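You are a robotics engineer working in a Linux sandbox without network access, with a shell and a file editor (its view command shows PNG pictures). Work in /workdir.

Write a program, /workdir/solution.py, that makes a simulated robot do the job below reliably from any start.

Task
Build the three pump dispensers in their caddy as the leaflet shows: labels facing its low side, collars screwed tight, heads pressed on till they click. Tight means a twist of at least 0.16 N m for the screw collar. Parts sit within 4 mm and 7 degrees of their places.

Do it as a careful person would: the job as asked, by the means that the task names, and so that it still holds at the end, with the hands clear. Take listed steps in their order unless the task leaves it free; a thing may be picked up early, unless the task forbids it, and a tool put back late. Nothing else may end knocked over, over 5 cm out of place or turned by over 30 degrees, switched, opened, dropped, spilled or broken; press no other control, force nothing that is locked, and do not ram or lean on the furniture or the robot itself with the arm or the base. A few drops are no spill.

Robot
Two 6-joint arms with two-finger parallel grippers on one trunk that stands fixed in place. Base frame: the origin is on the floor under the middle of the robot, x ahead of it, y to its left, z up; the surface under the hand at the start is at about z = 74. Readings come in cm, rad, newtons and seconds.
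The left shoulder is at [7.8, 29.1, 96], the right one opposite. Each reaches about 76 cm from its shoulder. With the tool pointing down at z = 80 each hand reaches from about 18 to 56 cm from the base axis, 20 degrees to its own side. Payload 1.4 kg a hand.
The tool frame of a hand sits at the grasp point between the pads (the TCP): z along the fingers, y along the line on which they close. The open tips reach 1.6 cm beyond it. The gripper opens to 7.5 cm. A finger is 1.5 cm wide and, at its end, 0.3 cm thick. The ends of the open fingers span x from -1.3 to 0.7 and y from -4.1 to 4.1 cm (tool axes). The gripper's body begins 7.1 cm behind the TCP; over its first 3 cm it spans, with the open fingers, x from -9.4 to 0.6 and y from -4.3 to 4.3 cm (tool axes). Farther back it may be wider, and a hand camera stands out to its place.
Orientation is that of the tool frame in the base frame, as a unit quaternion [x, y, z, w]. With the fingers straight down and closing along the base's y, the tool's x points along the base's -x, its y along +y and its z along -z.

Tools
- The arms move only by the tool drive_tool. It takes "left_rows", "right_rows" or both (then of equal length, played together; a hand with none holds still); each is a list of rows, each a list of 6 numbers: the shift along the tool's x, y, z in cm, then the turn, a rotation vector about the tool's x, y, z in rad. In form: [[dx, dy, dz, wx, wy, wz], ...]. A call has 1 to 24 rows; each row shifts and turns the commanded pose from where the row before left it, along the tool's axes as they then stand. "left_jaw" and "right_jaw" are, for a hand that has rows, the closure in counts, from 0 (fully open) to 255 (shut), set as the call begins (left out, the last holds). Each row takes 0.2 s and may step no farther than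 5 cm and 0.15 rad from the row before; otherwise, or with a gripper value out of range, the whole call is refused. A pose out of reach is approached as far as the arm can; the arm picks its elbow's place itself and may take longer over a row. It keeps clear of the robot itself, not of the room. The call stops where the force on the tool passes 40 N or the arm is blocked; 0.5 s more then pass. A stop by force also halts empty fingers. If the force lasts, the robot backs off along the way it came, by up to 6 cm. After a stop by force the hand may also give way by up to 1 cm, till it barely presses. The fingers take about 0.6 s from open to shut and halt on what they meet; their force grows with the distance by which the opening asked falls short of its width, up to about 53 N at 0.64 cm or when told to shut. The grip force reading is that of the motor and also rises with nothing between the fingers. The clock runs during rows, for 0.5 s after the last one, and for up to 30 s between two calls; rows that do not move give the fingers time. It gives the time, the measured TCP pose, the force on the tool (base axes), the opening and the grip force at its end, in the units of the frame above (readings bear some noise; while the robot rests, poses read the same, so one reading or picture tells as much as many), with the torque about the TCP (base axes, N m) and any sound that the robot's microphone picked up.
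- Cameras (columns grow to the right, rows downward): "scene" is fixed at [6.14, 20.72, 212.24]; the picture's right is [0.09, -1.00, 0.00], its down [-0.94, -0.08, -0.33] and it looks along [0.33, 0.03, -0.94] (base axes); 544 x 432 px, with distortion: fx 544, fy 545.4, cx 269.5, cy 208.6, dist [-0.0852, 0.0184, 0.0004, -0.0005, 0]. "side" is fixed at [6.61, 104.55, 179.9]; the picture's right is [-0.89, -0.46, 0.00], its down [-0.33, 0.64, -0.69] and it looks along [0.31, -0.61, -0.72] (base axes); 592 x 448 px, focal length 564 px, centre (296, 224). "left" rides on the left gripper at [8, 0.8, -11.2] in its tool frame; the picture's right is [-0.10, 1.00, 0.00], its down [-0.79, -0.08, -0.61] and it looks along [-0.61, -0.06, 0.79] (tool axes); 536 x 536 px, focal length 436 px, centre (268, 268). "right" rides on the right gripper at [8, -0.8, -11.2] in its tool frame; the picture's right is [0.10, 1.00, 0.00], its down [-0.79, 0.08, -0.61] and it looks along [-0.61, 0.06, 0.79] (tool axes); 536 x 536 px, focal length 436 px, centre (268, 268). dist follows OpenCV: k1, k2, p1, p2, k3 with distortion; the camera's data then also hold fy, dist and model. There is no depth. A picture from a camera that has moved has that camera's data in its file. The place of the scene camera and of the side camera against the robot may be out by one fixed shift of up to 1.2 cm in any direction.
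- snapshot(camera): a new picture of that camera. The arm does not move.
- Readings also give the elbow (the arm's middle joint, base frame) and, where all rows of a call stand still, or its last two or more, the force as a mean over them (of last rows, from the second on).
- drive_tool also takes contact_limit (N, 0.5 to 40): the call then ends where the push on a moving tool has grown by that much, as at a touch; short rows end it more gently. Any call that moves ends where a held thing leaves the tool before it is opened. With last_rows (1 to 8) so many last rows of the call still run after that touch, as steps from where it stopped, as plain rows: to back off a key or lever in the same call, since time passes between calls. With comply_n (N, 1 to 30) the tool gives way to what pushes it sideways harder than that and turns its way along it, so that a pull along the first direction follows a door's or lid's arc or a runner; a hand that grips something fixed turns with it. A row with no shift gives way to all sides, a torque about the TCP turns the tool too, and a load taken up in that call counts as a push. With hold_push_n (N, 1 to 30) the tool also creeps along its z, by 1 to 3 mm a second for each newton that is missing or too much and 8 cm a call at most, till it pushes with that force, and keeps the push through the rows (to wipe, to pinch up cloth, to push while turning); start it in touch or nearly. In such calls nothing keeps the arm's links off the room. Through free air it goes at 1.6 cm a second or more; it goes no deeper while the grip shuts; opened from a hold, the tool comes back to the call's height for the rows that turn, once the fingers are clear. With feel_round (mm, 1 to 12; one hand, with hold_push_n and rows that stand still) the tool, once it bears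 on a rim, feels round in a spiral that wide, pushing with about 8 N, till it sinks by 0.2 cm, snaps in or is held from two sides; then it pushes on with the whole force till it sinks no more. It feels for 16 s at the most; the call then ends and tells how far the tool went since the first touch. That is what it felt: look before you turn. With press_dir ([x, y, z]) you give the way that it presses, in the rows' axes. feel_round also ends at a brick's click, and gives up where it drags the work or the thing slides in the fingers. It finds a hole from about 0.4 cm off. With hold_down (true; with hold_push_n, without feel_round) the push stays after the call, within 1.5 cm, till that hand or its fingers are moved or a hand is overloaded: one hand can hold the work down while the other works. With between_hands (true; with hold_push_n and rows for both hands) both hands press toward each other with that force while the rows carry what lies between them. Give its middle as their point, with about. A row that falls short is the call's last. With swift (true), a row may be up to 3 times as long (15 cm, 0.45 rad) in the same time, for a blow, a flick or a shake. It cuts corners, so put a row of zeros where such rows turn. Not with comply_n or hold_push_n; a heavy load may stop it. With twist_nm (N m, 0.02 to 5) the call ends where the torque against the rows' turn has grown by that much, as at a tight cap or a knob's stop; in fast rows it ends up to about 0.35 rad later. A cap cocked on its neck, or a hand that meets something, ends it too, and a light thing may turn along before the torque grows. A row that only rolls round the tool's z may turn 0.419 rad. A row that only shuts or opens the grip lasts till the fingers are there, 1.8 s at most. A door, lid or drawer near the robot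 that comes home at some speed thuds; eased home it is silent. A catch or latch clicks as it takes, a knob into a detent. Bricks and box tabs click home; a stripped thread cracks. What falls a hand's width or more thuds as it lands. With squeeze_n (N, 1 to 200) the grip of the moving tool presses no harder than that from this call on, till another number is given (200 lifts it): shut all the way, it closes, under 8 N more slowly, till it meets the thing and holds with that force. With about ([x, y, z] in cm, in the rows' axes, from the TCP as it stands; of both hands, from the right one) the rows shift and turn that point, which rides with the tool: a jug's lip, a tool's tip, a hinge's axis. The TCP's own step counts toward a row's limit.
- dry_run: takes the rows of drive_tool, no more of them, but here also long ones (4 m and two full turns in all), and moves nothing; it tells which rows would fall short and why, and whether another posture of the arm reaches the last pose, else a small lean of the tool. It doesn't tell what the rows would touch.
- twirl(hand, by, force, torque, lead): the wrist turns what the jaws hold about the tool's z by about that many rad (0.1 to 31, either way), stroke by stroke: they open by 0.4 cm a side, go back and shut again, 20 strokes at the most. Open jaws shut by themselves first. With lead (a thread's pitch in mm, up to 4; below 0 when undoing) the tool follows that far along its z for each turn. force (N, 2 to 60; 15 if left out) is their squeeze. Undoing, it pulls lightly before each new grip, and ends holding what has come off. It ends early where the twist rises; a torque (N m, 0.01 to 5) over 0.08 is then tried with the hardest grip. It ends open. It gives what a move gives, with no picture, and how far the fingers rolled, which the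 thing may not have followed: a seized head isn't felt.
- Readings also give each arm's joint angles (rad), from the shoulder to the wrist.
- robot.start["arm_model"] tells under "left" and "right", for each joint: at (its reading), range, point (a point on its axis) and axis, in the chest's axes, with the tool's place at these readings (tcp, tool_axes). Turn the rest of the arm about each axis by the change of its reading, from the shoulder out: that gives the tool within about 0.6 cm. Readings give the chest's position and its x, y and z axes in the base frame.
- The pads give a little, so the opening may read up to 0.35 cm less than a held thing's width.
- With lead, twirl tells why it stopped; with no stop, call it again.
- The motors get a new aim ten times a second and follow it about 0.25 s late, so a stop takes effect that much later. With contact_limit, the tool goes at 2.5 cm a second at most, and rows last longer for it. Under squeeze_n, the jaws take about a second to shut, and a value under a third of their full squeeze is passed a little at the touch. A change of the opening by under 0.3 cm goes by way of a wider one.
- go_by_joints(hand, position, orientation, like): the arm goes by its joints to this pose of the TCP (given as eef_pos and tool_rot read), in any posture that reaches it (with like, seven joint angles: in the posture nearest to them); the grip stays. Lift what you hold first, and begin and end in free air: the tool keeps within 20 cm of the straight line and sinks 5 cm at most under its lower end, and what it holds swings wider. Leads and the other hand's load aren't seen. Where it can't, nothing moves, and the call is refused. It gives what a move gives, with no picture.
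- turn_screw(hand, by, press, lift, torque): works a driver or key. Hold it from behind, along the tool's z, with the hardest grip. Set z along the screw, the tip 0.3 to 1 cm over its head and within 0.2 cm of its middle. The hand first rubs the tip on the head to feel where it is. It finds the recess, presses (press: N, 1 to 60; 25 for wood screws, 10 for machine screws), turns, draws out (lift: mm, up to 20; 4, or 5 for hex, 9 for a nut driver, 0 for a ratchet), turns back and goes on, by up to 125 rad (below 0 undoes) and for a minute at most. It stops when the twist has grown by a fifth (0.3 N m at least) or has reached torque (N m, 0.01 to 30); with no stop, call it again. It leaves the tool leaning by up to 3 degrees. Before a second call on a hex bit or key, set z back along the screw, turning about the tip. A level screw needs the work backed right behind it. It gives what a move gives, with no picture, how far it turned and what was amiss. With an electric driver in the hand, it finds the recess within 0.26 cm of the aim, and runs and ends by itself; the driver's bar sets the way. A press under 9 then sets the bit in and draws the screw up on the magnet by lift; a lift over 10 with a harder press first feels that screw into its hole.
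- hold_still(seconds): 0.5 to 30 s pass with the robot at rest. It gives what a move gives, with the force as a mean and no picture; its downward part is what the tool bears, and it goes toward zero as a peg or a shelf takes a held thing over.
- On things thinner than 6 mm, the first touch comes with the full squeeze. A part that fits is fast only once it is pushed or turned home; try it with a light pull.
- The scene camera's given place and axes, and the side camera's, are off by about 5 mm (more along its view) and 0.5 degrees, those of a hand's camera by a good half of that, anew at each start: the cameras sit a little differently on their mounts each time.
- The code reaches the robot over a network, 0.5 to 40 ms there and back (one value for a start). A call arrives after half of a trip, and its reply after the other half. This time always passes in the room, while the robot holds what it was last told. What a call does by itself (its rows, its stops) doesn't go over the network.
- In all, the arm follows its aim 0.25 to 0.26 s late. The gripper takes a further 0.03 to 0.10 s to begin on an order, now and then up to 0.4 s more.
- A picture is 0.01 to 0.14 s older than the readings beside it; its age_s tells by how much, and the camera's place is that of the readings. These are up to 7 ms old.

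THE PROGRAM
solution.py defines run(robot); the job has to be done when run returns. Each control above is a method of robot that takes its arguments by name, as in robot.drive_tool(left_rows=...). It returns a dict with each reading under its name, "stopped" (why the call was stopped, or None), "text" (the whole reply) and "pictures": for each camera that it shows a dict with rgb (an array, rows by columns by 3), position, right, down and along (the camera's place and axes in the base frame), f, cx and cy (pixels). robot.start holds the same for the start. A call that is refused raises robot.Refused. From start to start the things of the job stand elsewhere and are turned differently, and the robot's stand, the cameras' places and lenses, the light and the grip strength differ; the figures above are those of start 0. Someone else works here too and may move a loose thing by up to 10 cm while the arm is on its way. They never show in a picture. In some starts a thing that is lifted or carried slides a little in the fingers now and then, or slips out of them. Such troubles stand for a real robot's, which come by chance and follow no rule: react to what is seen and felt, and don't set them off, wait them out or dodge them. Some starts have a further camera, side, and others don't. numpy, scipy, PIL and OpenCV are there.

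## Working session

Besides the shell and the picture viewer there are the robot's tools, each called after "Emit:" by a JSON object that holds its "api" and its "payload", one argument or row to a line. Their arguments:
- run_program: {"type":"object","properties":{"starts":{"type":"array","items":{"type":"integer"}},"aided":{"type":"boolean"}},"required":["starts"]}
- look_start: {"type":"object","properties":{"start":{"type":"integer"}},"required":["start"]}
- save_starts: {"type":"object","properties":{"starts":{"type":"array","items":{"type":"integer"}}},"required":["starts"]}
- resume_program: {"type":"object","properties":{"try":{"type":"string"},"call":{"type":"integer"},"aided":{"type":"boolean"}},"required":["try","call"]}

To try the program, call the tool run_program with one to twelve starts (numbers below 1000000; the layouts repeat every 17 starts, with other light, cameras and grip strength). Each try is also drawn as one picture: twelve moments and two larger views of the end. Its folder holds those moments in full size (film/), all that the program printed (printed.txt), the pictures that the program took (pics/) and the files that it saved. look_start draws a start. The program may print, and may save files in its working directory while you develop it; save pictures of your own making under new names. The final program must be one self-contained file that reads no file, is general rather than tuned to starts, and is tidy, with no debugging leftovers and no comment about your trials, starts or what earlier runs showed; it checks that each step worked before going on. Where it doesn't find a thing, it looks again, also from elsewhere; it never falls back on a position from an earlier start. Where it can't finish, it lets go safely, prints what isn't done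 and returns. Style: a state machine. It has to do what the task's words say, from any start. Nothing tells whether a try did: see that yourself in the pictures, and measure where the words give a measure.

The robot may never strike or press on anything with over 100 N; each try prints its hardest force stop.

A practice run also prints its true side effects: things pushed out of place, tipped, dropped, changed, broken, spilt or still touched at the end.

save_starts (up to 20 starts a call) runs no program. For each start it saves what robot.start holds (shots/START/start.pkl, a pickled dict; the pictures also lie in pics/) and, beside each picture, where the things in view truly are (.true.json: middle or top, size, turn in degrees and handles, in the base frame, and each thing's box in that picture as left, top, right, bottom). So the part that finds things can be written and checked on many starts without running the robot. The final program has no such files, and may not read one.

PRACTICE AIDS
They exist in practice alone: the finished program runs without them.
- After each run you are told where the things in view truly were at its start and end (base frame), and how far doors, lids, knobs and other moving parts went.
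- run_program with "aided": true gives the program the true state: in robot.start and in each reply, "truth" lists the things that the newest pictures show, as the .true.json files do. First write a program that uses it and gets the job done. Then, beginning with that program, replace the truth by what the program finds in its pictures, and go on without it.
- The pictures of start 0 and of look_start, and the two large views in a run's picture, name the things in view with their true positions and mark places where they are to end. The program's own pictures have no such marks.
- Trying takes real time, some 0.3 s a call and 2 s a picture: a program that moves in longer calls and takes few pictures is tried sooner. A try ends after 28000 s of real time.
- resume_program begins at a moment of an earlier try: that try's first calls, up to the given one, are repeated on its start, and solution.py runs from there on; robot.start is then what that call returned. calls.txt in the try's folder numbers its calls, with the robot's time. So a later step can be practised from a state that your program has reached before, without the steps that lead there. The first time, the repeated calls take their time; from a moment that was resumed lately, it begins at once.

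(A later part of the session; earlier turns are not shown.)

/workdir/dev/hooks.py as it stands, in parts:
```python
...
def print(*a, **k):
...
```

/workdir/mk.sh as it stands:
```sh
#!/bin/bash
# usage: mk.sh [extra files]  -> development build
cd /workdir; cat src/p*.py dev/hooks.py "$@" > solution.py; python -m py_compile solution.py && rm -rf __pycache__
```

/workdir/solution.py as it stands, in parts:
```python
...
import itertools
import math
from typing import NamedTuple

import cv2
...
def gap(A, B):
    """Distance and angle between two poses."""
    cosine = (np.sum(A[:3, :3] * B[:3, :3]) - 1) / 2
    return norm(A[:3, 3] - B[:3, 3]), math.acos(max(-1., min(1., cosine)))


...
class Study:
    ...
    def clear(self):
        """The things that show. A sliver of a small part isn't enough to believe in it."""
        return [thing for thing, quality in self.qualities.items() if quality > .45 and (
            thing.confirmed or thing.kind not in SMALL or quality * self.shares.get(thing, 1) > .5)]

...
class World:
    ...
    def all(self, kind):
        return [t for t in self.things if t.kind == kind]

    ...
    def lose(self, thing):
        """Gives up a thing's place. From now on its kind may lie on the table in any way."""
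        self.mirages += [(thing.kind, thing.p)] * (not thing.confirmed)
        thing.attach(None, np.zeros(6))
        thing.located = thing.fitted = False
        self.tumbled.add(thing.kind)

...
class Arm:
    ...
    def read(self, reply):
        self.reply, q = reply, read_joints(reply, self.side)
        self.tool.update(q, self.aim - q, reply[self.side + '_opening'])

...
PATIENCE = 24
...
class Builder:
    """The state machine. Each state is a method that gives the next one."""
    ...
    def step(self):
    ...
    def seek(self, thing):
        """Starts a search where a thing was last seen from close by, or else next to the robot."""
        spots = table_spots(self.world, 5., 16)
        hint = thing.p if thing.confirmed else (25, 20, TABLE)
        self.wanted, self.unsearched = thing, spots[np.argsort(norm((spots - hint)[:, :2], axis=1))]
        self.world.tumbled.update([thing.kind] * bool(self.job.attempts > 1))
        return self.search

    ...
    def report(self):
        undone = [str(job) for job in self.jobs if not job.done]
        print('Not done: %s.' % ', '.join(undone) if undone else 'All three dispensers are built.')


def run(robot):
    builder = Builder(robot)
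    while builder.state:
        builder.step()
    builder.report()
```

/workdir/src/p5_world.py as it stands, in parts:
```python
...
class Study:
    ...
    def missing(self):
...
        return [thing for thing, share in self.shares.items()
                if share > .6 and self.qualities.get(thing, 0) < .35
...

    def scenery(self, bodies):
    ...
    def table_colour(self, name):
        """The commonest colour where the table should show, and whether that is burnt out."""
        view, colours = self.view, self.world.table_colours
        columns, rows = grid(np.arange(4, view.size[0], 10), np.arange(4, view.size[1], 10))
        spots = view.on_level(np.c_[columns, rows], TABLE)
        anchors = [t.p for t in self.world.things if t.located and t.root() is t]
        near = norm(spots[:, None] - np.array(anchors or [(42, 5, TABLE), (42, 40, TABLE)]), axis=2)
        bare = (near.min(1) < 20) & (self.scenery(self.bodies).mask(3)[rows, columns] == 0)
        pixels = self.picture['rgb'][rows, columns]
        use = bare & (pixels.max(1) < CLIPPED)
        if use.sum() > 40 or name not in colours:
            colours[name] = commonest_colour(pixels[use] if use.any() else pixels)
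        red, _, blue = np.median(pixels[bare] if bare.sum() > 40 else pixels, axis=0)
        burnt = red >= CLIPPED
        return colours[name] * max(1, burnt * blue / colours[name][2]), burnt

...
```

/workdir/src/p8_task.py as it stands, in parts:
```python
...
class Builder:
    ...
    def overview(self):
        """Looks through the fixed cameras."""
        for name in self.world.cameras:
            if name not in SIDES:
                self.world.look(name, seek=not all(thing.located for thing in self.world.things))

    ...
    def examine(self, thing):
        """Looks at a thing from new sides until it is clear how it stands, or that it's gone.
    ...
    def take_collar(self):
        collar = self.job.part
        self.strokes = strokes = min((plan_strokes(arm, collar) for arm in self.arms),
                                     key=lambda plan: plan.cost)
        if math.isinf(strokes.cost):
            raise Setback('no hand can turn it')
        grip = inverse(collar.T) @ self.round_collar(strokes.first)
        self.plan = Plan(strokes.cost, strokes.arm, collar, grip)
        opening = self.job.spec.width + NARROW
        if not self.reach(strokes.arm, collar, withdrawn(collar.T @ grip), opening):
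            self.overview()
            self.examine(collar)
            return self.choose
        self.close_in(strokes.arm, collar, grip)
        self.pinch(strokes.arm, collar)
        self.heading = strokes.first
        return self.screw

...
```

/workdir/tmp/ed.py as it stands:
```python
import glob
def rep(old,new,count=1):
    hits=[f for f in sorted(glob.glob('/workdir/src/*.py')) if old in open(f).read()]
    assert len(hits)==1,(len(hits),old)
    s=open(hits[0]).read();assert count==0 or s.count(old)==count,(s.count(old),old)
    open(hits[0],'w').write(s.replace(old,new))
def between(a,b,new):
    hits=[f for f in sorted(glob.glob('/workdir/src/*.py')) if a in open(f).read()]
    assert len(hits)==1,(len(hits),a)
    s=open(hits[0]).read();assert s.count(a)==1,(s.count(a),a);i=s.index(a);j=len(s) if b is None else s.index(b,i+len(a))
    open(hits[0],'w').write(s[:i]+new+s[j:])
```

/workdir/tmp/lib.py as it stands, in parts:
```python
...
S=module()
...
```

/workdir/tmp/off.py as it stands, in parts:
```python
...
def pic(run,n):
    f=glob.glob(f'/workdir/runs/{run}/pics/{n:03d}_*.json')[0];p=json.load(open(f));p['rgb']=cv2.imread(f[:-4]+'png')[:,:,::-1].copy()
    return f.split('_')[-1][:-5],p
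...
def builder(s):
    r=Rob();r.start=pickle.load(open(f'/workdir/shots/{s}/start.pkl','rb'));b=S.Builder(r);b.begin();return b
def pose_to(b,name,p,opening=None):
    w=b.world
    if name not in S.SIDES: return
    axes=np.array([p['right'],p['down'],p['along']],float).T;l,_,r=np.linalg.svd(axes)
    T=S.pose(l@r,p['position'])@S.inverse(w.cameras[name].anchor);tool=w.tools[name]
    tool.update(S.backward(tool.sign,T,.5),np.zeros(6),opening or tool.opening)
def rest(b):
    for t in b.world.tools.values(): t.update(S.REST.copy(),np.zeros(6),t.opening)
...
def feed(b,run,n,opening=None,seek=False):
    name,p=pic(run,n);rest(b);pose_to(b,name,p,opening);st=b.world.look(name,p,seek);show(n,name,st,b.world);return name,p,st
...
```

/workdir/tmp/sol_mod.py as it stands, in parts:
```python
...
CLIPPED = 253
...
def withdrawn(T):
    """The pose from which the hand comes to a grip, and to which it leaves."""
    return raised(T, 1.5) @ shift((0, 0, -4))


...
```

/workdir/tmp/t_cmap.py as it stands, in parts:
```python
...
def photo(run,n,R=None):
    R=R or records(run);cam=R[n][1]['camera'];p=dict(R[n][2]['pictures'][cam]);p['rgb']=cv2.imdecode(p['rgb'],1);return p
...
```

```bash
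cd /workdir/tmp; export OMP_NUM_THREADS=1 OPENBLAS_NUM_THREADS=1; python - <<'E'
from ed import *
rep('''        return [thing for thing, share in self.shares.items()
                if share > .6 and self.qualities.get(thing, 0) < .35]
''','''        """The things that should show and don't. White ones needn't, in a burnt-out picture."""
        return [thing for thing, share in self.shares.items()
                if share > .6 and self.qualities.get(thing, 0) < .35
                and not (self.photo.burnt and thing.shape.colour == 'white')]
''')
rep('''withdrawn(collar.T @ grip), opening):
            self.examine(collar)
''','''withdrawn(collar.T @ grip), opening):
            self.overview()
            self.examine(collar)
''')
E
cd ..; diff -r src_v30 src | grep -c '^[<>]'; sed -n '/def view(self, points/,/def has_moved/p;/def seek/,/def search/p' src/p8_task.py; grep -n "lose(" src/*.py; sed -n 80,140p dev/hooks.py
```

```text
103
    def view(self, points, distance, thing=None, failed=()):
        """Looks at some points with the hand that sees them best. Gives the study, if any.

        A camera counts for less each time that it has failed.
        """
        offers = [(*best_view(arm, points, distance, thing), arm) for arm in self.arms]
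        _, q, arm = min(offers, key=lambda offer: offer[0] + 4 * failed.count(offer[2].tool))
        if q is None:
            return None
        if thing:
            thing.viewpoints.append(arm.view_from(q).p)
        if Room(arm).clearance(q[None], arm.balls())[0] < FAR - .1:
            self.rest(arm.other)
        try:
            arm.travel(q)
        except Setback:
            self.rest(arm.other)
            arm.travel(q)
        return self.world.look(arm.side, seek=not all(t.located for t in self.world.things))

    def glance(self, thing, failed=()):
        points = apply(thing.T, thing.shape.points[::1 + len(thing.shape.points) // 40])
        return self.view(points, 24 + thing.shape.radius, thing, failed)

    def examine(self, thing):
        """Looks at a thing from new sides until it is clear how it stands, or that it's gone.

        What stands in a seat is given up less readily, and a fitted part not at all, save a seal.
        """
        misses, failed, limit = 0, [], 3 if thing.parent else 2
        for _ in range(3 + limit):
            study = self.glance(thing, failed)
            if study and thing in study.clear and not thing.ambiguous:
                return
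            if study and thing not in study.clear:
                failed += [study.camera.parent] * (thing in study.missing or study.photo.burnt)
                misses += thing in study.missing
            if misses == limit or not thing.located:
                break
            if misses and thing.parent:
                thing.unsettle(1, 1)
                self.world.let_go = thing
        gone = misses == limit or thing.kind in PARTS and not thing.parent
        if gone and (thing.kind == 'seal' or not thing.fitted):
            self.world.lose(thing)
        raise Setback('got no clear view of the %s' % thing)

    def has_moved(self, arm, thing):
    def seek(self, thing):
        """Starts a search where a thing was last seen from close by, or else next to the robot."""
        spots = table_spots(self.world, 5., 16)
        hint = thing.p if thing.confirmed else (25, 20, TABLE)
        self.wanted, self.unsearched = thing, spots[np.argsort(norm((spots - hint)[:, :2], axis=1))]
        self.world.tumbled.update([thing.kind] * bool(self.job.attempts > 1))
        self.seats = rack_places(self.world) if thing.kind == 'pump' else []
        if thing.kind == self.job.kind and thing.confirmed and not self.job.part:
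            self.seats.append(self.goal(thing.kind))
        return self.try_seat

    def try_seat(self):
        """Looks if a lost part stands in the job's place, or in a hole of the rack."""
        if not self.seats:
            return self.search
        part, seat = self.wanted, self.seats.pop()
        part.put(seat.anchor, seat.local, LET_GO)
        part.doubted, part.viewpoints, failed, self.world.let_go = True, [], [], part
        try:
            while len(failed) < 2:
                study = self.glance(part, failed)
                if not part.doubted:
                    return self.choose
                failed.append(study and study.camera.parent)
        finally:
            if part.doubted:
                self.world.lose(part)
        return self.try_seat

    def search(self):
src/p5_world.py:574:    def lose(self, thing):
src/p6_motion.py:228:                self.world.lose(load)
src/p8_task.py:116:            self.world.lose(thing)
src/p8_task.py:171:                self.world.lose(part)
src/p8_task.py:590:            self.world.lose(part)
Arm.settle = settle
_jaws = Arm.jaws
def jaws(self, *a, **k):
    r = _jaws(self, *a, **k); say('  jaws', a, self.tool.opening, self.reply[self.side + '_grip_force']); return r
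Arm.jaws = jaws
def status(arm, tag=''):
    r = arm.reply; b = _D.builder
    say('  st', tag, 'F', r.get(arm.side + '_mean force', r[arm.side + '_force']), 'M', r[arm.side + '_moment'], 'lag', np.round(1e3 * (arm.aim - arm.tool.q)).astype(int), 'open', arm.tool.opening, 'off %.2f %.2f' % b.offset() if b.plan and b.plan.place else '', 'turned %.2f' % b.job.turned if b.job and b.job.turned else '')
_work = Arm.work
def work(self, path, *a, **k):
    r = _work(self, path, *a, **k); status(self); return r
Arm.work = work
def checkpoint(b):
    with gzip.open('c%04d_%s.pkl' % (_D.n, b.state.__name__), 'wb', 1) as f:
        start = b.world.robot.start
        b.world.robot.start = {**start, 'pictures': {c: {**p, 'rgb': np.zeros_like(p['rgb'])} for c, p in start['pictures'].items()}}
        pickle.dump(b, f); b.world.robot.start = start
class _U(pickle.Unpickler):
    def find_class(s, m, n): return globals()[n] if n in globals() and not m.startswith(('numpy', 'builtins', 'scipy')) else super().find_class(m, n)
def restore(path, robot):
    b = _U(gzip.open(path)).load(); b.world.robot.robot = robot; b.world.robot.Refused = robot.Refused
    _D.n = int(os.path.basename(path)[1:5]); return b
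def _register():
    import types
    if __name__ not in sys.modules or getattr(sys.modules[__name__], 'Builder', None) is not Builder:
        m = types.ModuleType(__name__); m.__dict__.update(globals()); sys.modules[__name__] = m
def traced(b):
    name = b.state.__name__
    if name == 'screw': return
    if name in ('choose', 'approach', 'align', 'recover', 'take_collar', 'thread', 'work_in', 'press', 'drag', 'square', 'verify', 'trim', 'gather'):
        try: checkpoint(b)
        except Exception as e: say('no checkpoint', repr(e))
    say('==', name, b.job or '', *((b.plan.arm.side, 'cost %.2f tilt %.0f' % (b.plan.cost, math.degrees(math.atan2(math.hypot(*b.plan.grip[:2, 2]), -b.plan.grip[2, 2])) * np.sign(-b.plan.grip[2, 0] or 1)), b.plan.part.kind, b.plan.part.p, '' if b.plan.place.anchor else ('RELAY %s' if b.plan.place.entry else 'DRAG %s') % b.plan.place.T[:3, 3]) if name == 'approach' else ()), (b.strokes.arm.side, np.round(b.strokes[2:], 2)) if name == 'square' and b.job.kind == 'collar' else np.degrees(b.askew()).round(1) if name == 'trim' else '')
def _ident(t): return None if t is None else t.side if isinstance(t, Tool) else _D.builder.world.things.index(t)
def _record(cls, name, make):
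    f = getattr(cls, name)
    def g(self, *a, **k):
        if _D.depth == 0 and (_D.builder or name == 'update'):
            pickle.dump((_D.n, _D.builder.state.__name__ if _D.builder else 'init', name, *make(self, *a, **k)), _D.events); _D.events.flush()
        _D.depth += 1
        try: return f(self, *a, **k)
        finally: _D.depth -= 1
    setattr(cls, name, g)
_record(Tool, 'update', lambda s, q, lag, o: (s.side, q, lag, o))
_record(World, 'look', lambda s, name, picture=None, seek=False: (name, picture is not None, seek))
_record(World, 'lose', lambda s, t: (_ident(t),))
_record(World, 'take', lambda s, t, tool, grip: (_ident(t), tool.side, grip))
_record(Thing, 'loosen', lambda s, d: (_ident(s), d))
_record(Thing, 'spin', lambda s, *a: (_ident(s), *a))
_record(Thing, 'attach', lambda s, p, d: (_ident(s), _ident(p), d))
_record(Thing, 'put', lambda s, p, T, d: (_ident(s), _ident(p), T, d, s.T, None))
RESUME = None
LIMIT = 14
def stop_at(b): return b.setbacks >= LIMIT or _D.n > 1500
def resumed(b): pass
def run(robot):
    _register(); _D.log = open('log.txt', 'w'); _D.rec = open('rec.pkl', 'wb'); _D.events = open('events.pkl', 'wb'); _D.truth = robot.start.get('truth'); _D.t0 = time.time()
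    pickle.dump(dict(robot.start), _D.rec)
    try:
        b = _D.builder = restore(RESUME, robot) if RESUME else Builder(Proxy(robot))
        resumed(b)
```

```bash
cd /workdir/tmp; python - <<'E'
from ed import *
rep('''        if thing.kind == self.job.kind and thing.confirmed and not self.job.part:
            self.seats.append(self.goal(thing.kind))
''','''        if thing.kind == self.job.kind and thing.confirmed:
            goal, others = self.goal(thing.kind), self.world.all(thing.kind)
            self.seats += [goal] * all(gap(t.T, goal.T)[0] > 3 for t in others if t.located)
''')
E
cd ..; cat > dev/x8.py <<'E'
LIMIT = 9
E
./mk.sh dev/x8.py; tail -3 solution.py
```

```text
    if before < 1 and not thing.parent and _D.truth: say('  POISE %.2f -> %.2f' % (before, thing.poise), versus(thing))
World.confirm = confirm
LIMIT = 9
```

Emit:
{"api": "run_program", "payload": {
  "starts": [202,203]
}}

```text
start 202: the program ran to its end; ended at 27 s after 11 calls; force stops 0; side effects: none; picture: runs/031_start202/film.png
truly, at the start (base frame, cm): caddy middle [53.3, 38.7, 77.1], turned -64.0 degrees; green bottle middle [40.3, 59.4, 80.1], turned 121.0 degrees; neck seal middle [35.6, 50.9, 74.6], turned 164.0 degrees; pump middle [50.0, 13.0, 82.4], turned -90.0 degrees; brown bottle middle [27.0, 56.3, 80.1], turned -112.0 degrees; neck seal middle [49.9, 65.9, 74.6], turned -100.0 degrees; pump middle [50.0, 7.0, 82.4], turned -90.0 degrees; blue bottle middle [36.1, 68.7, 80.1], turned 18.0 degrees; neck seal middle [29.9, 44.7, 74.6], turned 89.0 degrees; pump middle [50.0, 1.0, 82.4], turned -90.0 degrees; screw collar middle [21.1, 8.0, 75.1], turned -175.0 degrees; pump head middle [37.9, 16.5, 75.1], turned 161.0 degrees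; screw collar middle [38.0, -6.9, 75.1], turned -38.0 degrees; pump head middle [46.4, -12.9, 75.1], turned 121.0 degrees; screw collar middle [59.7, 22.2, 75.1], turned 22.0 degrees; pump head middle [58.8, 13.7, 75.1], turned 79.0 degrees
truly, at the end (base frame, cm): caddy middle [53.3, 38.7, 77.1], turned -64.0 degrees; green bottle middle [40.3, 59.4, 80.1], turned 121.0 degrees; neck seal middle [35.6, 50.9, 74.6], turned 164.0 degrees; pump middle [50.0, 13.0, 82.4], turned -90.0 degrees; brown bottle middle [27.0, 56.3, 80.1], turned -112.0 degrees; neck seal middle [49.9, 65.9, 74.6], turned -100.0 degrees; pump middle [50.0, 7.0, 82.4], turned -90.0 degrees; blue bottle middle [36.1, 68.7, 80.1], turned 18.0 degrees; neck seal middle [29.9, 44.7, 74.6], turned 89.0 degrees; pump middle [50.0, 1.0, 82.4], turned -90.0 degrees; screw collar middle [21.1, 8.0, 75.1], turned -175.0 degrees; pump head middle [37.9, 16.5, 75.1], turned 161.0 degrees; screw collar middle [38.0, -6.9, 75.1], turned -38.0 degrees; pump head middle [46.4, -12.9, 75.1], turned 121.0 degrees; screw collar middle [59.7, 22.2, 75.1], turned 22.0 degrees; pump head middle [58.8, 13.7, 75.1], turned 79.0 degrees

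start 203: the program ran to its end; ended at 1434 s after 913 calls; force stops 0; side effects: none; picture: runs/031_start203/film.png
truly, at the start (base frame, cm): caddy middle [39.6, 32.4, 77.1], turned 0.0 degrees; green bottle middle [39.3, 61.2, 80.1], turned -115.0 degrees; neck seal middle [31.2, 50.4, 74.6], turned 97.0 degrees; pump middle [55.0, 8.0, 82.4], turned -90.0 degrees; brown bottle middle [60.0, 48.6, 80.1], turned 10.0 degrees; neck seal middle [48.4, 52.3, 74.6], turned -96.0 degrees; pump middle [55.0, 2.0, 82.4], turned -90.0 degrees; blue bottle middle [36.9, 43.3, 80.1], turned 108.0 degrees; neck seal middle [29.9, 40.4, 74.6], turned 77.0 degrees; pump middle [55.0, -4.0, 82.4], turned -90.0 degrees; screw collar middle [36.7, 2.2, 75.1], turned 86.0 degrees; pump head middle [52.8, 40.0, 75.1], turned 73.0 degrees; screw collar middle [67.5, -1.6, 75.1], turned 39.0 degrees; pump head middle [53.8, -18.1, 75.1], turned -108.0 degrees; screw collar middle [26.1, -3.7, 75.1], turned -34.0 degrees; pump head middle [47.9, 3.3, 75.1], turned -176.0 degrees
truly, at the end (base frame, cm): caddy middle [39.6, 32.4, 77.1], turned 0.0 degrees; green bottle middle [31.7, 32.5, 81.3], turned -179.0 degrees; pump middle [31.7, 32.6, 84.3], turned 6.0 degrees; brown bottle middle [39.6, 32.4, 81.3], turned 1.0 degrees; pump middle [39.6, 32.5, 84.3], turned -60.0 degrees; blue bottle middle [47.3, 32.5, 81.3], turned -2.0 degrees; pump middle [47.3, 32.5, 84.3], turned -45.0 degrees; screw collar middle [31.7, 32.5, 87.3], turned 122.0 degrees; pump head middle [31.7, 31.0, 91.8], turned 1.0 degrees; screw collar middle [47.3, 32.5, 87.3], turned -164.0 degrees; pump head middle [39.6, 30.9, 91.8], turned 0.0 degrees; screw collar middle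 [39.6, 32.4, 87.3], turned -48.0 degrees; pump head middle [47.3, 30.9, 91.8], turned -1.0 degrees
('[913]', 'All three dispensers are built.') setbacks 0
```

```bash
cd /workdir; cat runs/031_start202/printed.txt | head -20; tail -30 runs/031_start202/log.txt | cut -c1-220; tail -3 runs/031_start203/log.txt | cut -c1-200; grep -c . runs/031_start203/log.txt; ls -d runs/03*; ls -la --time-style=full-iso runs/031_start203 | sed -n '4,6p;$p'
```

```text
  File "solution.py", line 2372, in examine
    failed += [study.camera.parent] * (thing in study.missing or study.photo.burnt)
              ~~~~~~~~~~~~~~~~~~~~~~^~~~~~~~~~~~~~~~~~~~~~~~~~~~~~~~~~~~~~~~~~~~~~~
TypeError: can't multiply sequence by non-int of type 'numpy.bool'

[11 47s] Traceback (most recent call last):
  File "solution.py", line 3213, in run
    b.step()
    ~~~~~~^^
  File "solution.py", line 2310, in step
    self.state = self.state()
                 ~~~~~~~~~~^^
  File "solution.py", line 2407, in survey
    self.examine(thing)
    ~~~~~~~~~~~~^^^^^^^
  File "solution.py", line 2372, in examine
    failed += [study.camera.parent] * (thing in study.missing or study.photo.burnt)
              ~~~~~~~~~~~~~~~~~~~~~~^~~~~~~~~~~~~~~~~~~~~~~~~~~~~~~~~~~~~~~~~~~~~~~
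TypeError: can't multiply sequence by non-int of type 'numpy.bool'

[11 47s] PRINT                  ~~~~~~~~~~^^
  File "solution.py", line 2407, in survey
    self.examine(thing)
    ~~~~~~~~~~~~^^^^^^^
  File "solution.py", line 2372, in examine
    failed += [study.camera.parent] * (thing in study.missing or study.photo.burnt)
              ~~~~~~~~~~~~~~~~~~~~~~^~~~~~~~~~~~~~~~~~~~~~~~~~~~~~~~~~~~~~~~~~~~~~~
TypeError: can't multiply sequence by non-int of type 'numpy.bool'

[11 47s] END cpu 4
[911 2869s] == finish  
[913 2874s] PRINT All three dispensers are built.
[913 2874s] END cpu 101
788
runs/031_start202
runs/031_start203
-rw-r--r--   1 agent agent   279917 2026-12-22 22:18:01.908895022 +0000 c0015_approach.pkl
-rw-r--r--   1 agent agent   279594 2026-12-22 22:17:53.180894605 +0000 c0015_choose.pkl
-rw-r--r--   1 agent agent   279595 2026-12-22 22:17:53.200894606 +0000 c0015_gather.pkl
-rw-r--r--   1 agent agent   155335 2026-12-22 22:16:42.310461482 +0000 solution.py
```

```bash
cd /workdir/tmp; export OMP_NUM_THREADS=1 OPENBLAS_NUM_THREADS=1; python - <<'E'
from ed import *
rep("burnt = red >= CLIPPED","burnt = bool(red >= CLIPPED)")
E
timeout 50 python - <<'E' 2>&1 | cut -c1-160 | grep -v "^[0-9]"
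from off import *
b=builder(202);run='029_start202';w=b.world
for n in (7,8,12): feed(b,run,n,seek=True)
last=[]
def look(name,picture=None,seek=False,real=w.look):
    nm,p=pic(run,19);rest(b);pose_to(b,nm,p);last.append(name);return real(nm,p,False)
w.look=look
for a in b.arms: a.travel=lambda q:None
b.job=b.jobs[6];pump=w.all('pump')[0]
try: b.examine(pump)
except S.Setback as e: print('examine:',e,last,pump.located)
pump.confirmed=True;w.lose(pump);last.clear();st=b.seek(pump);print('seats',len(b.seats))
while st==b.try_seat: st=st()
print('state',st.__name__,last,pump.located)
E
cd ..; cat src/p*.py > final_v2.py; python -m py_compile final_v2.py; awk 'length>100' final_v2.py; cp final_v2.py solution.py; rm -rf __pycache__
for d in runs/029_start2*; do echo $d $(wc -l < $d/calls.txt) $(stat -c %y $d/solution.py | cut -c12-19) $(ls -t $d/pics | tail -1 | xargs -I{} stat -c %y $d/pics/{} | cut -c12-19) $(stat -c %y $d/calls.txt | cut -c12-19); done
```

```text
examine: got no clear view of the pump ['left', 'right', 'right', 'right', 'right', 'right'] True
seats 2
state search ['left', 'right', 'left', 'right'] False
runs/029_start200 829 19:45:05 00:00:00 00:00:00
runs/029_start201 948 19:46:24 00:00:00 00:00:00
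runs/029_start202 1657 19:45:44 00:00:00 00:00:00
runs/029_start203 1247 19:45:06 00:00:00 00:00:00
runs/029_start204 991 19:45:06 00:00:00 00:00:00
runs/029_start205 819 19:46:24 00:00:00 00:00:00
runs/029_start206 844 19:45:44 00:00:00 00:00:00
runs/029_start207 846 19:46:26 00:00:00 00:00:00
runs/029_start208 764 19:45:46 00:00:00 00:00:00
runs/029_start209 914 19:45:45 00:00:00 00:00:00
runs/029_start210 985 19:45:07 00:00:00 00:00:00
runs/029_start211 769 19:46:26 00:00:00 00:00:00
```

```bash
cd /workdir; python - <<'E'
s=open('final_v2.py').read()
old='''    builder = Builder(robot)
    while builder.state:
        builder.step()
    builder.report()'''
new='''    builder, deadline = Builder(robot), time.time() + 3240
    while builder.state:
        if time.time() > deadline and builder.setbacks < 4 * PATIENCE:
            print('Out of time.')
            builder.state, builder.setbacks = builder.give_up, 4 * PATIENCE
        builder.step()
    builder.report()'''
assert s.count(old)==1 and s.count('import math\n')==1
open('solution.py','w').write(s.replace(old,new).replace('import math\n','import math\nimport time\n'))
E
python -m py_compile solution.py && rm -rf __pycache__; diff final_v2.py solution.py
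```

```text
11a12
> import time
3067c3068
<     builder = Builder(robot)
---
>     builder, deadline = Builder(robot), time.time() + 3240
3068a3070,3072
>         if time.time() > deadline and builder.setbacks < 4 * PATIENCE:
>             print('Out of time.')
>             builder.state, builder.setbacks = builder.give_up, 4 * PATIENCE
```

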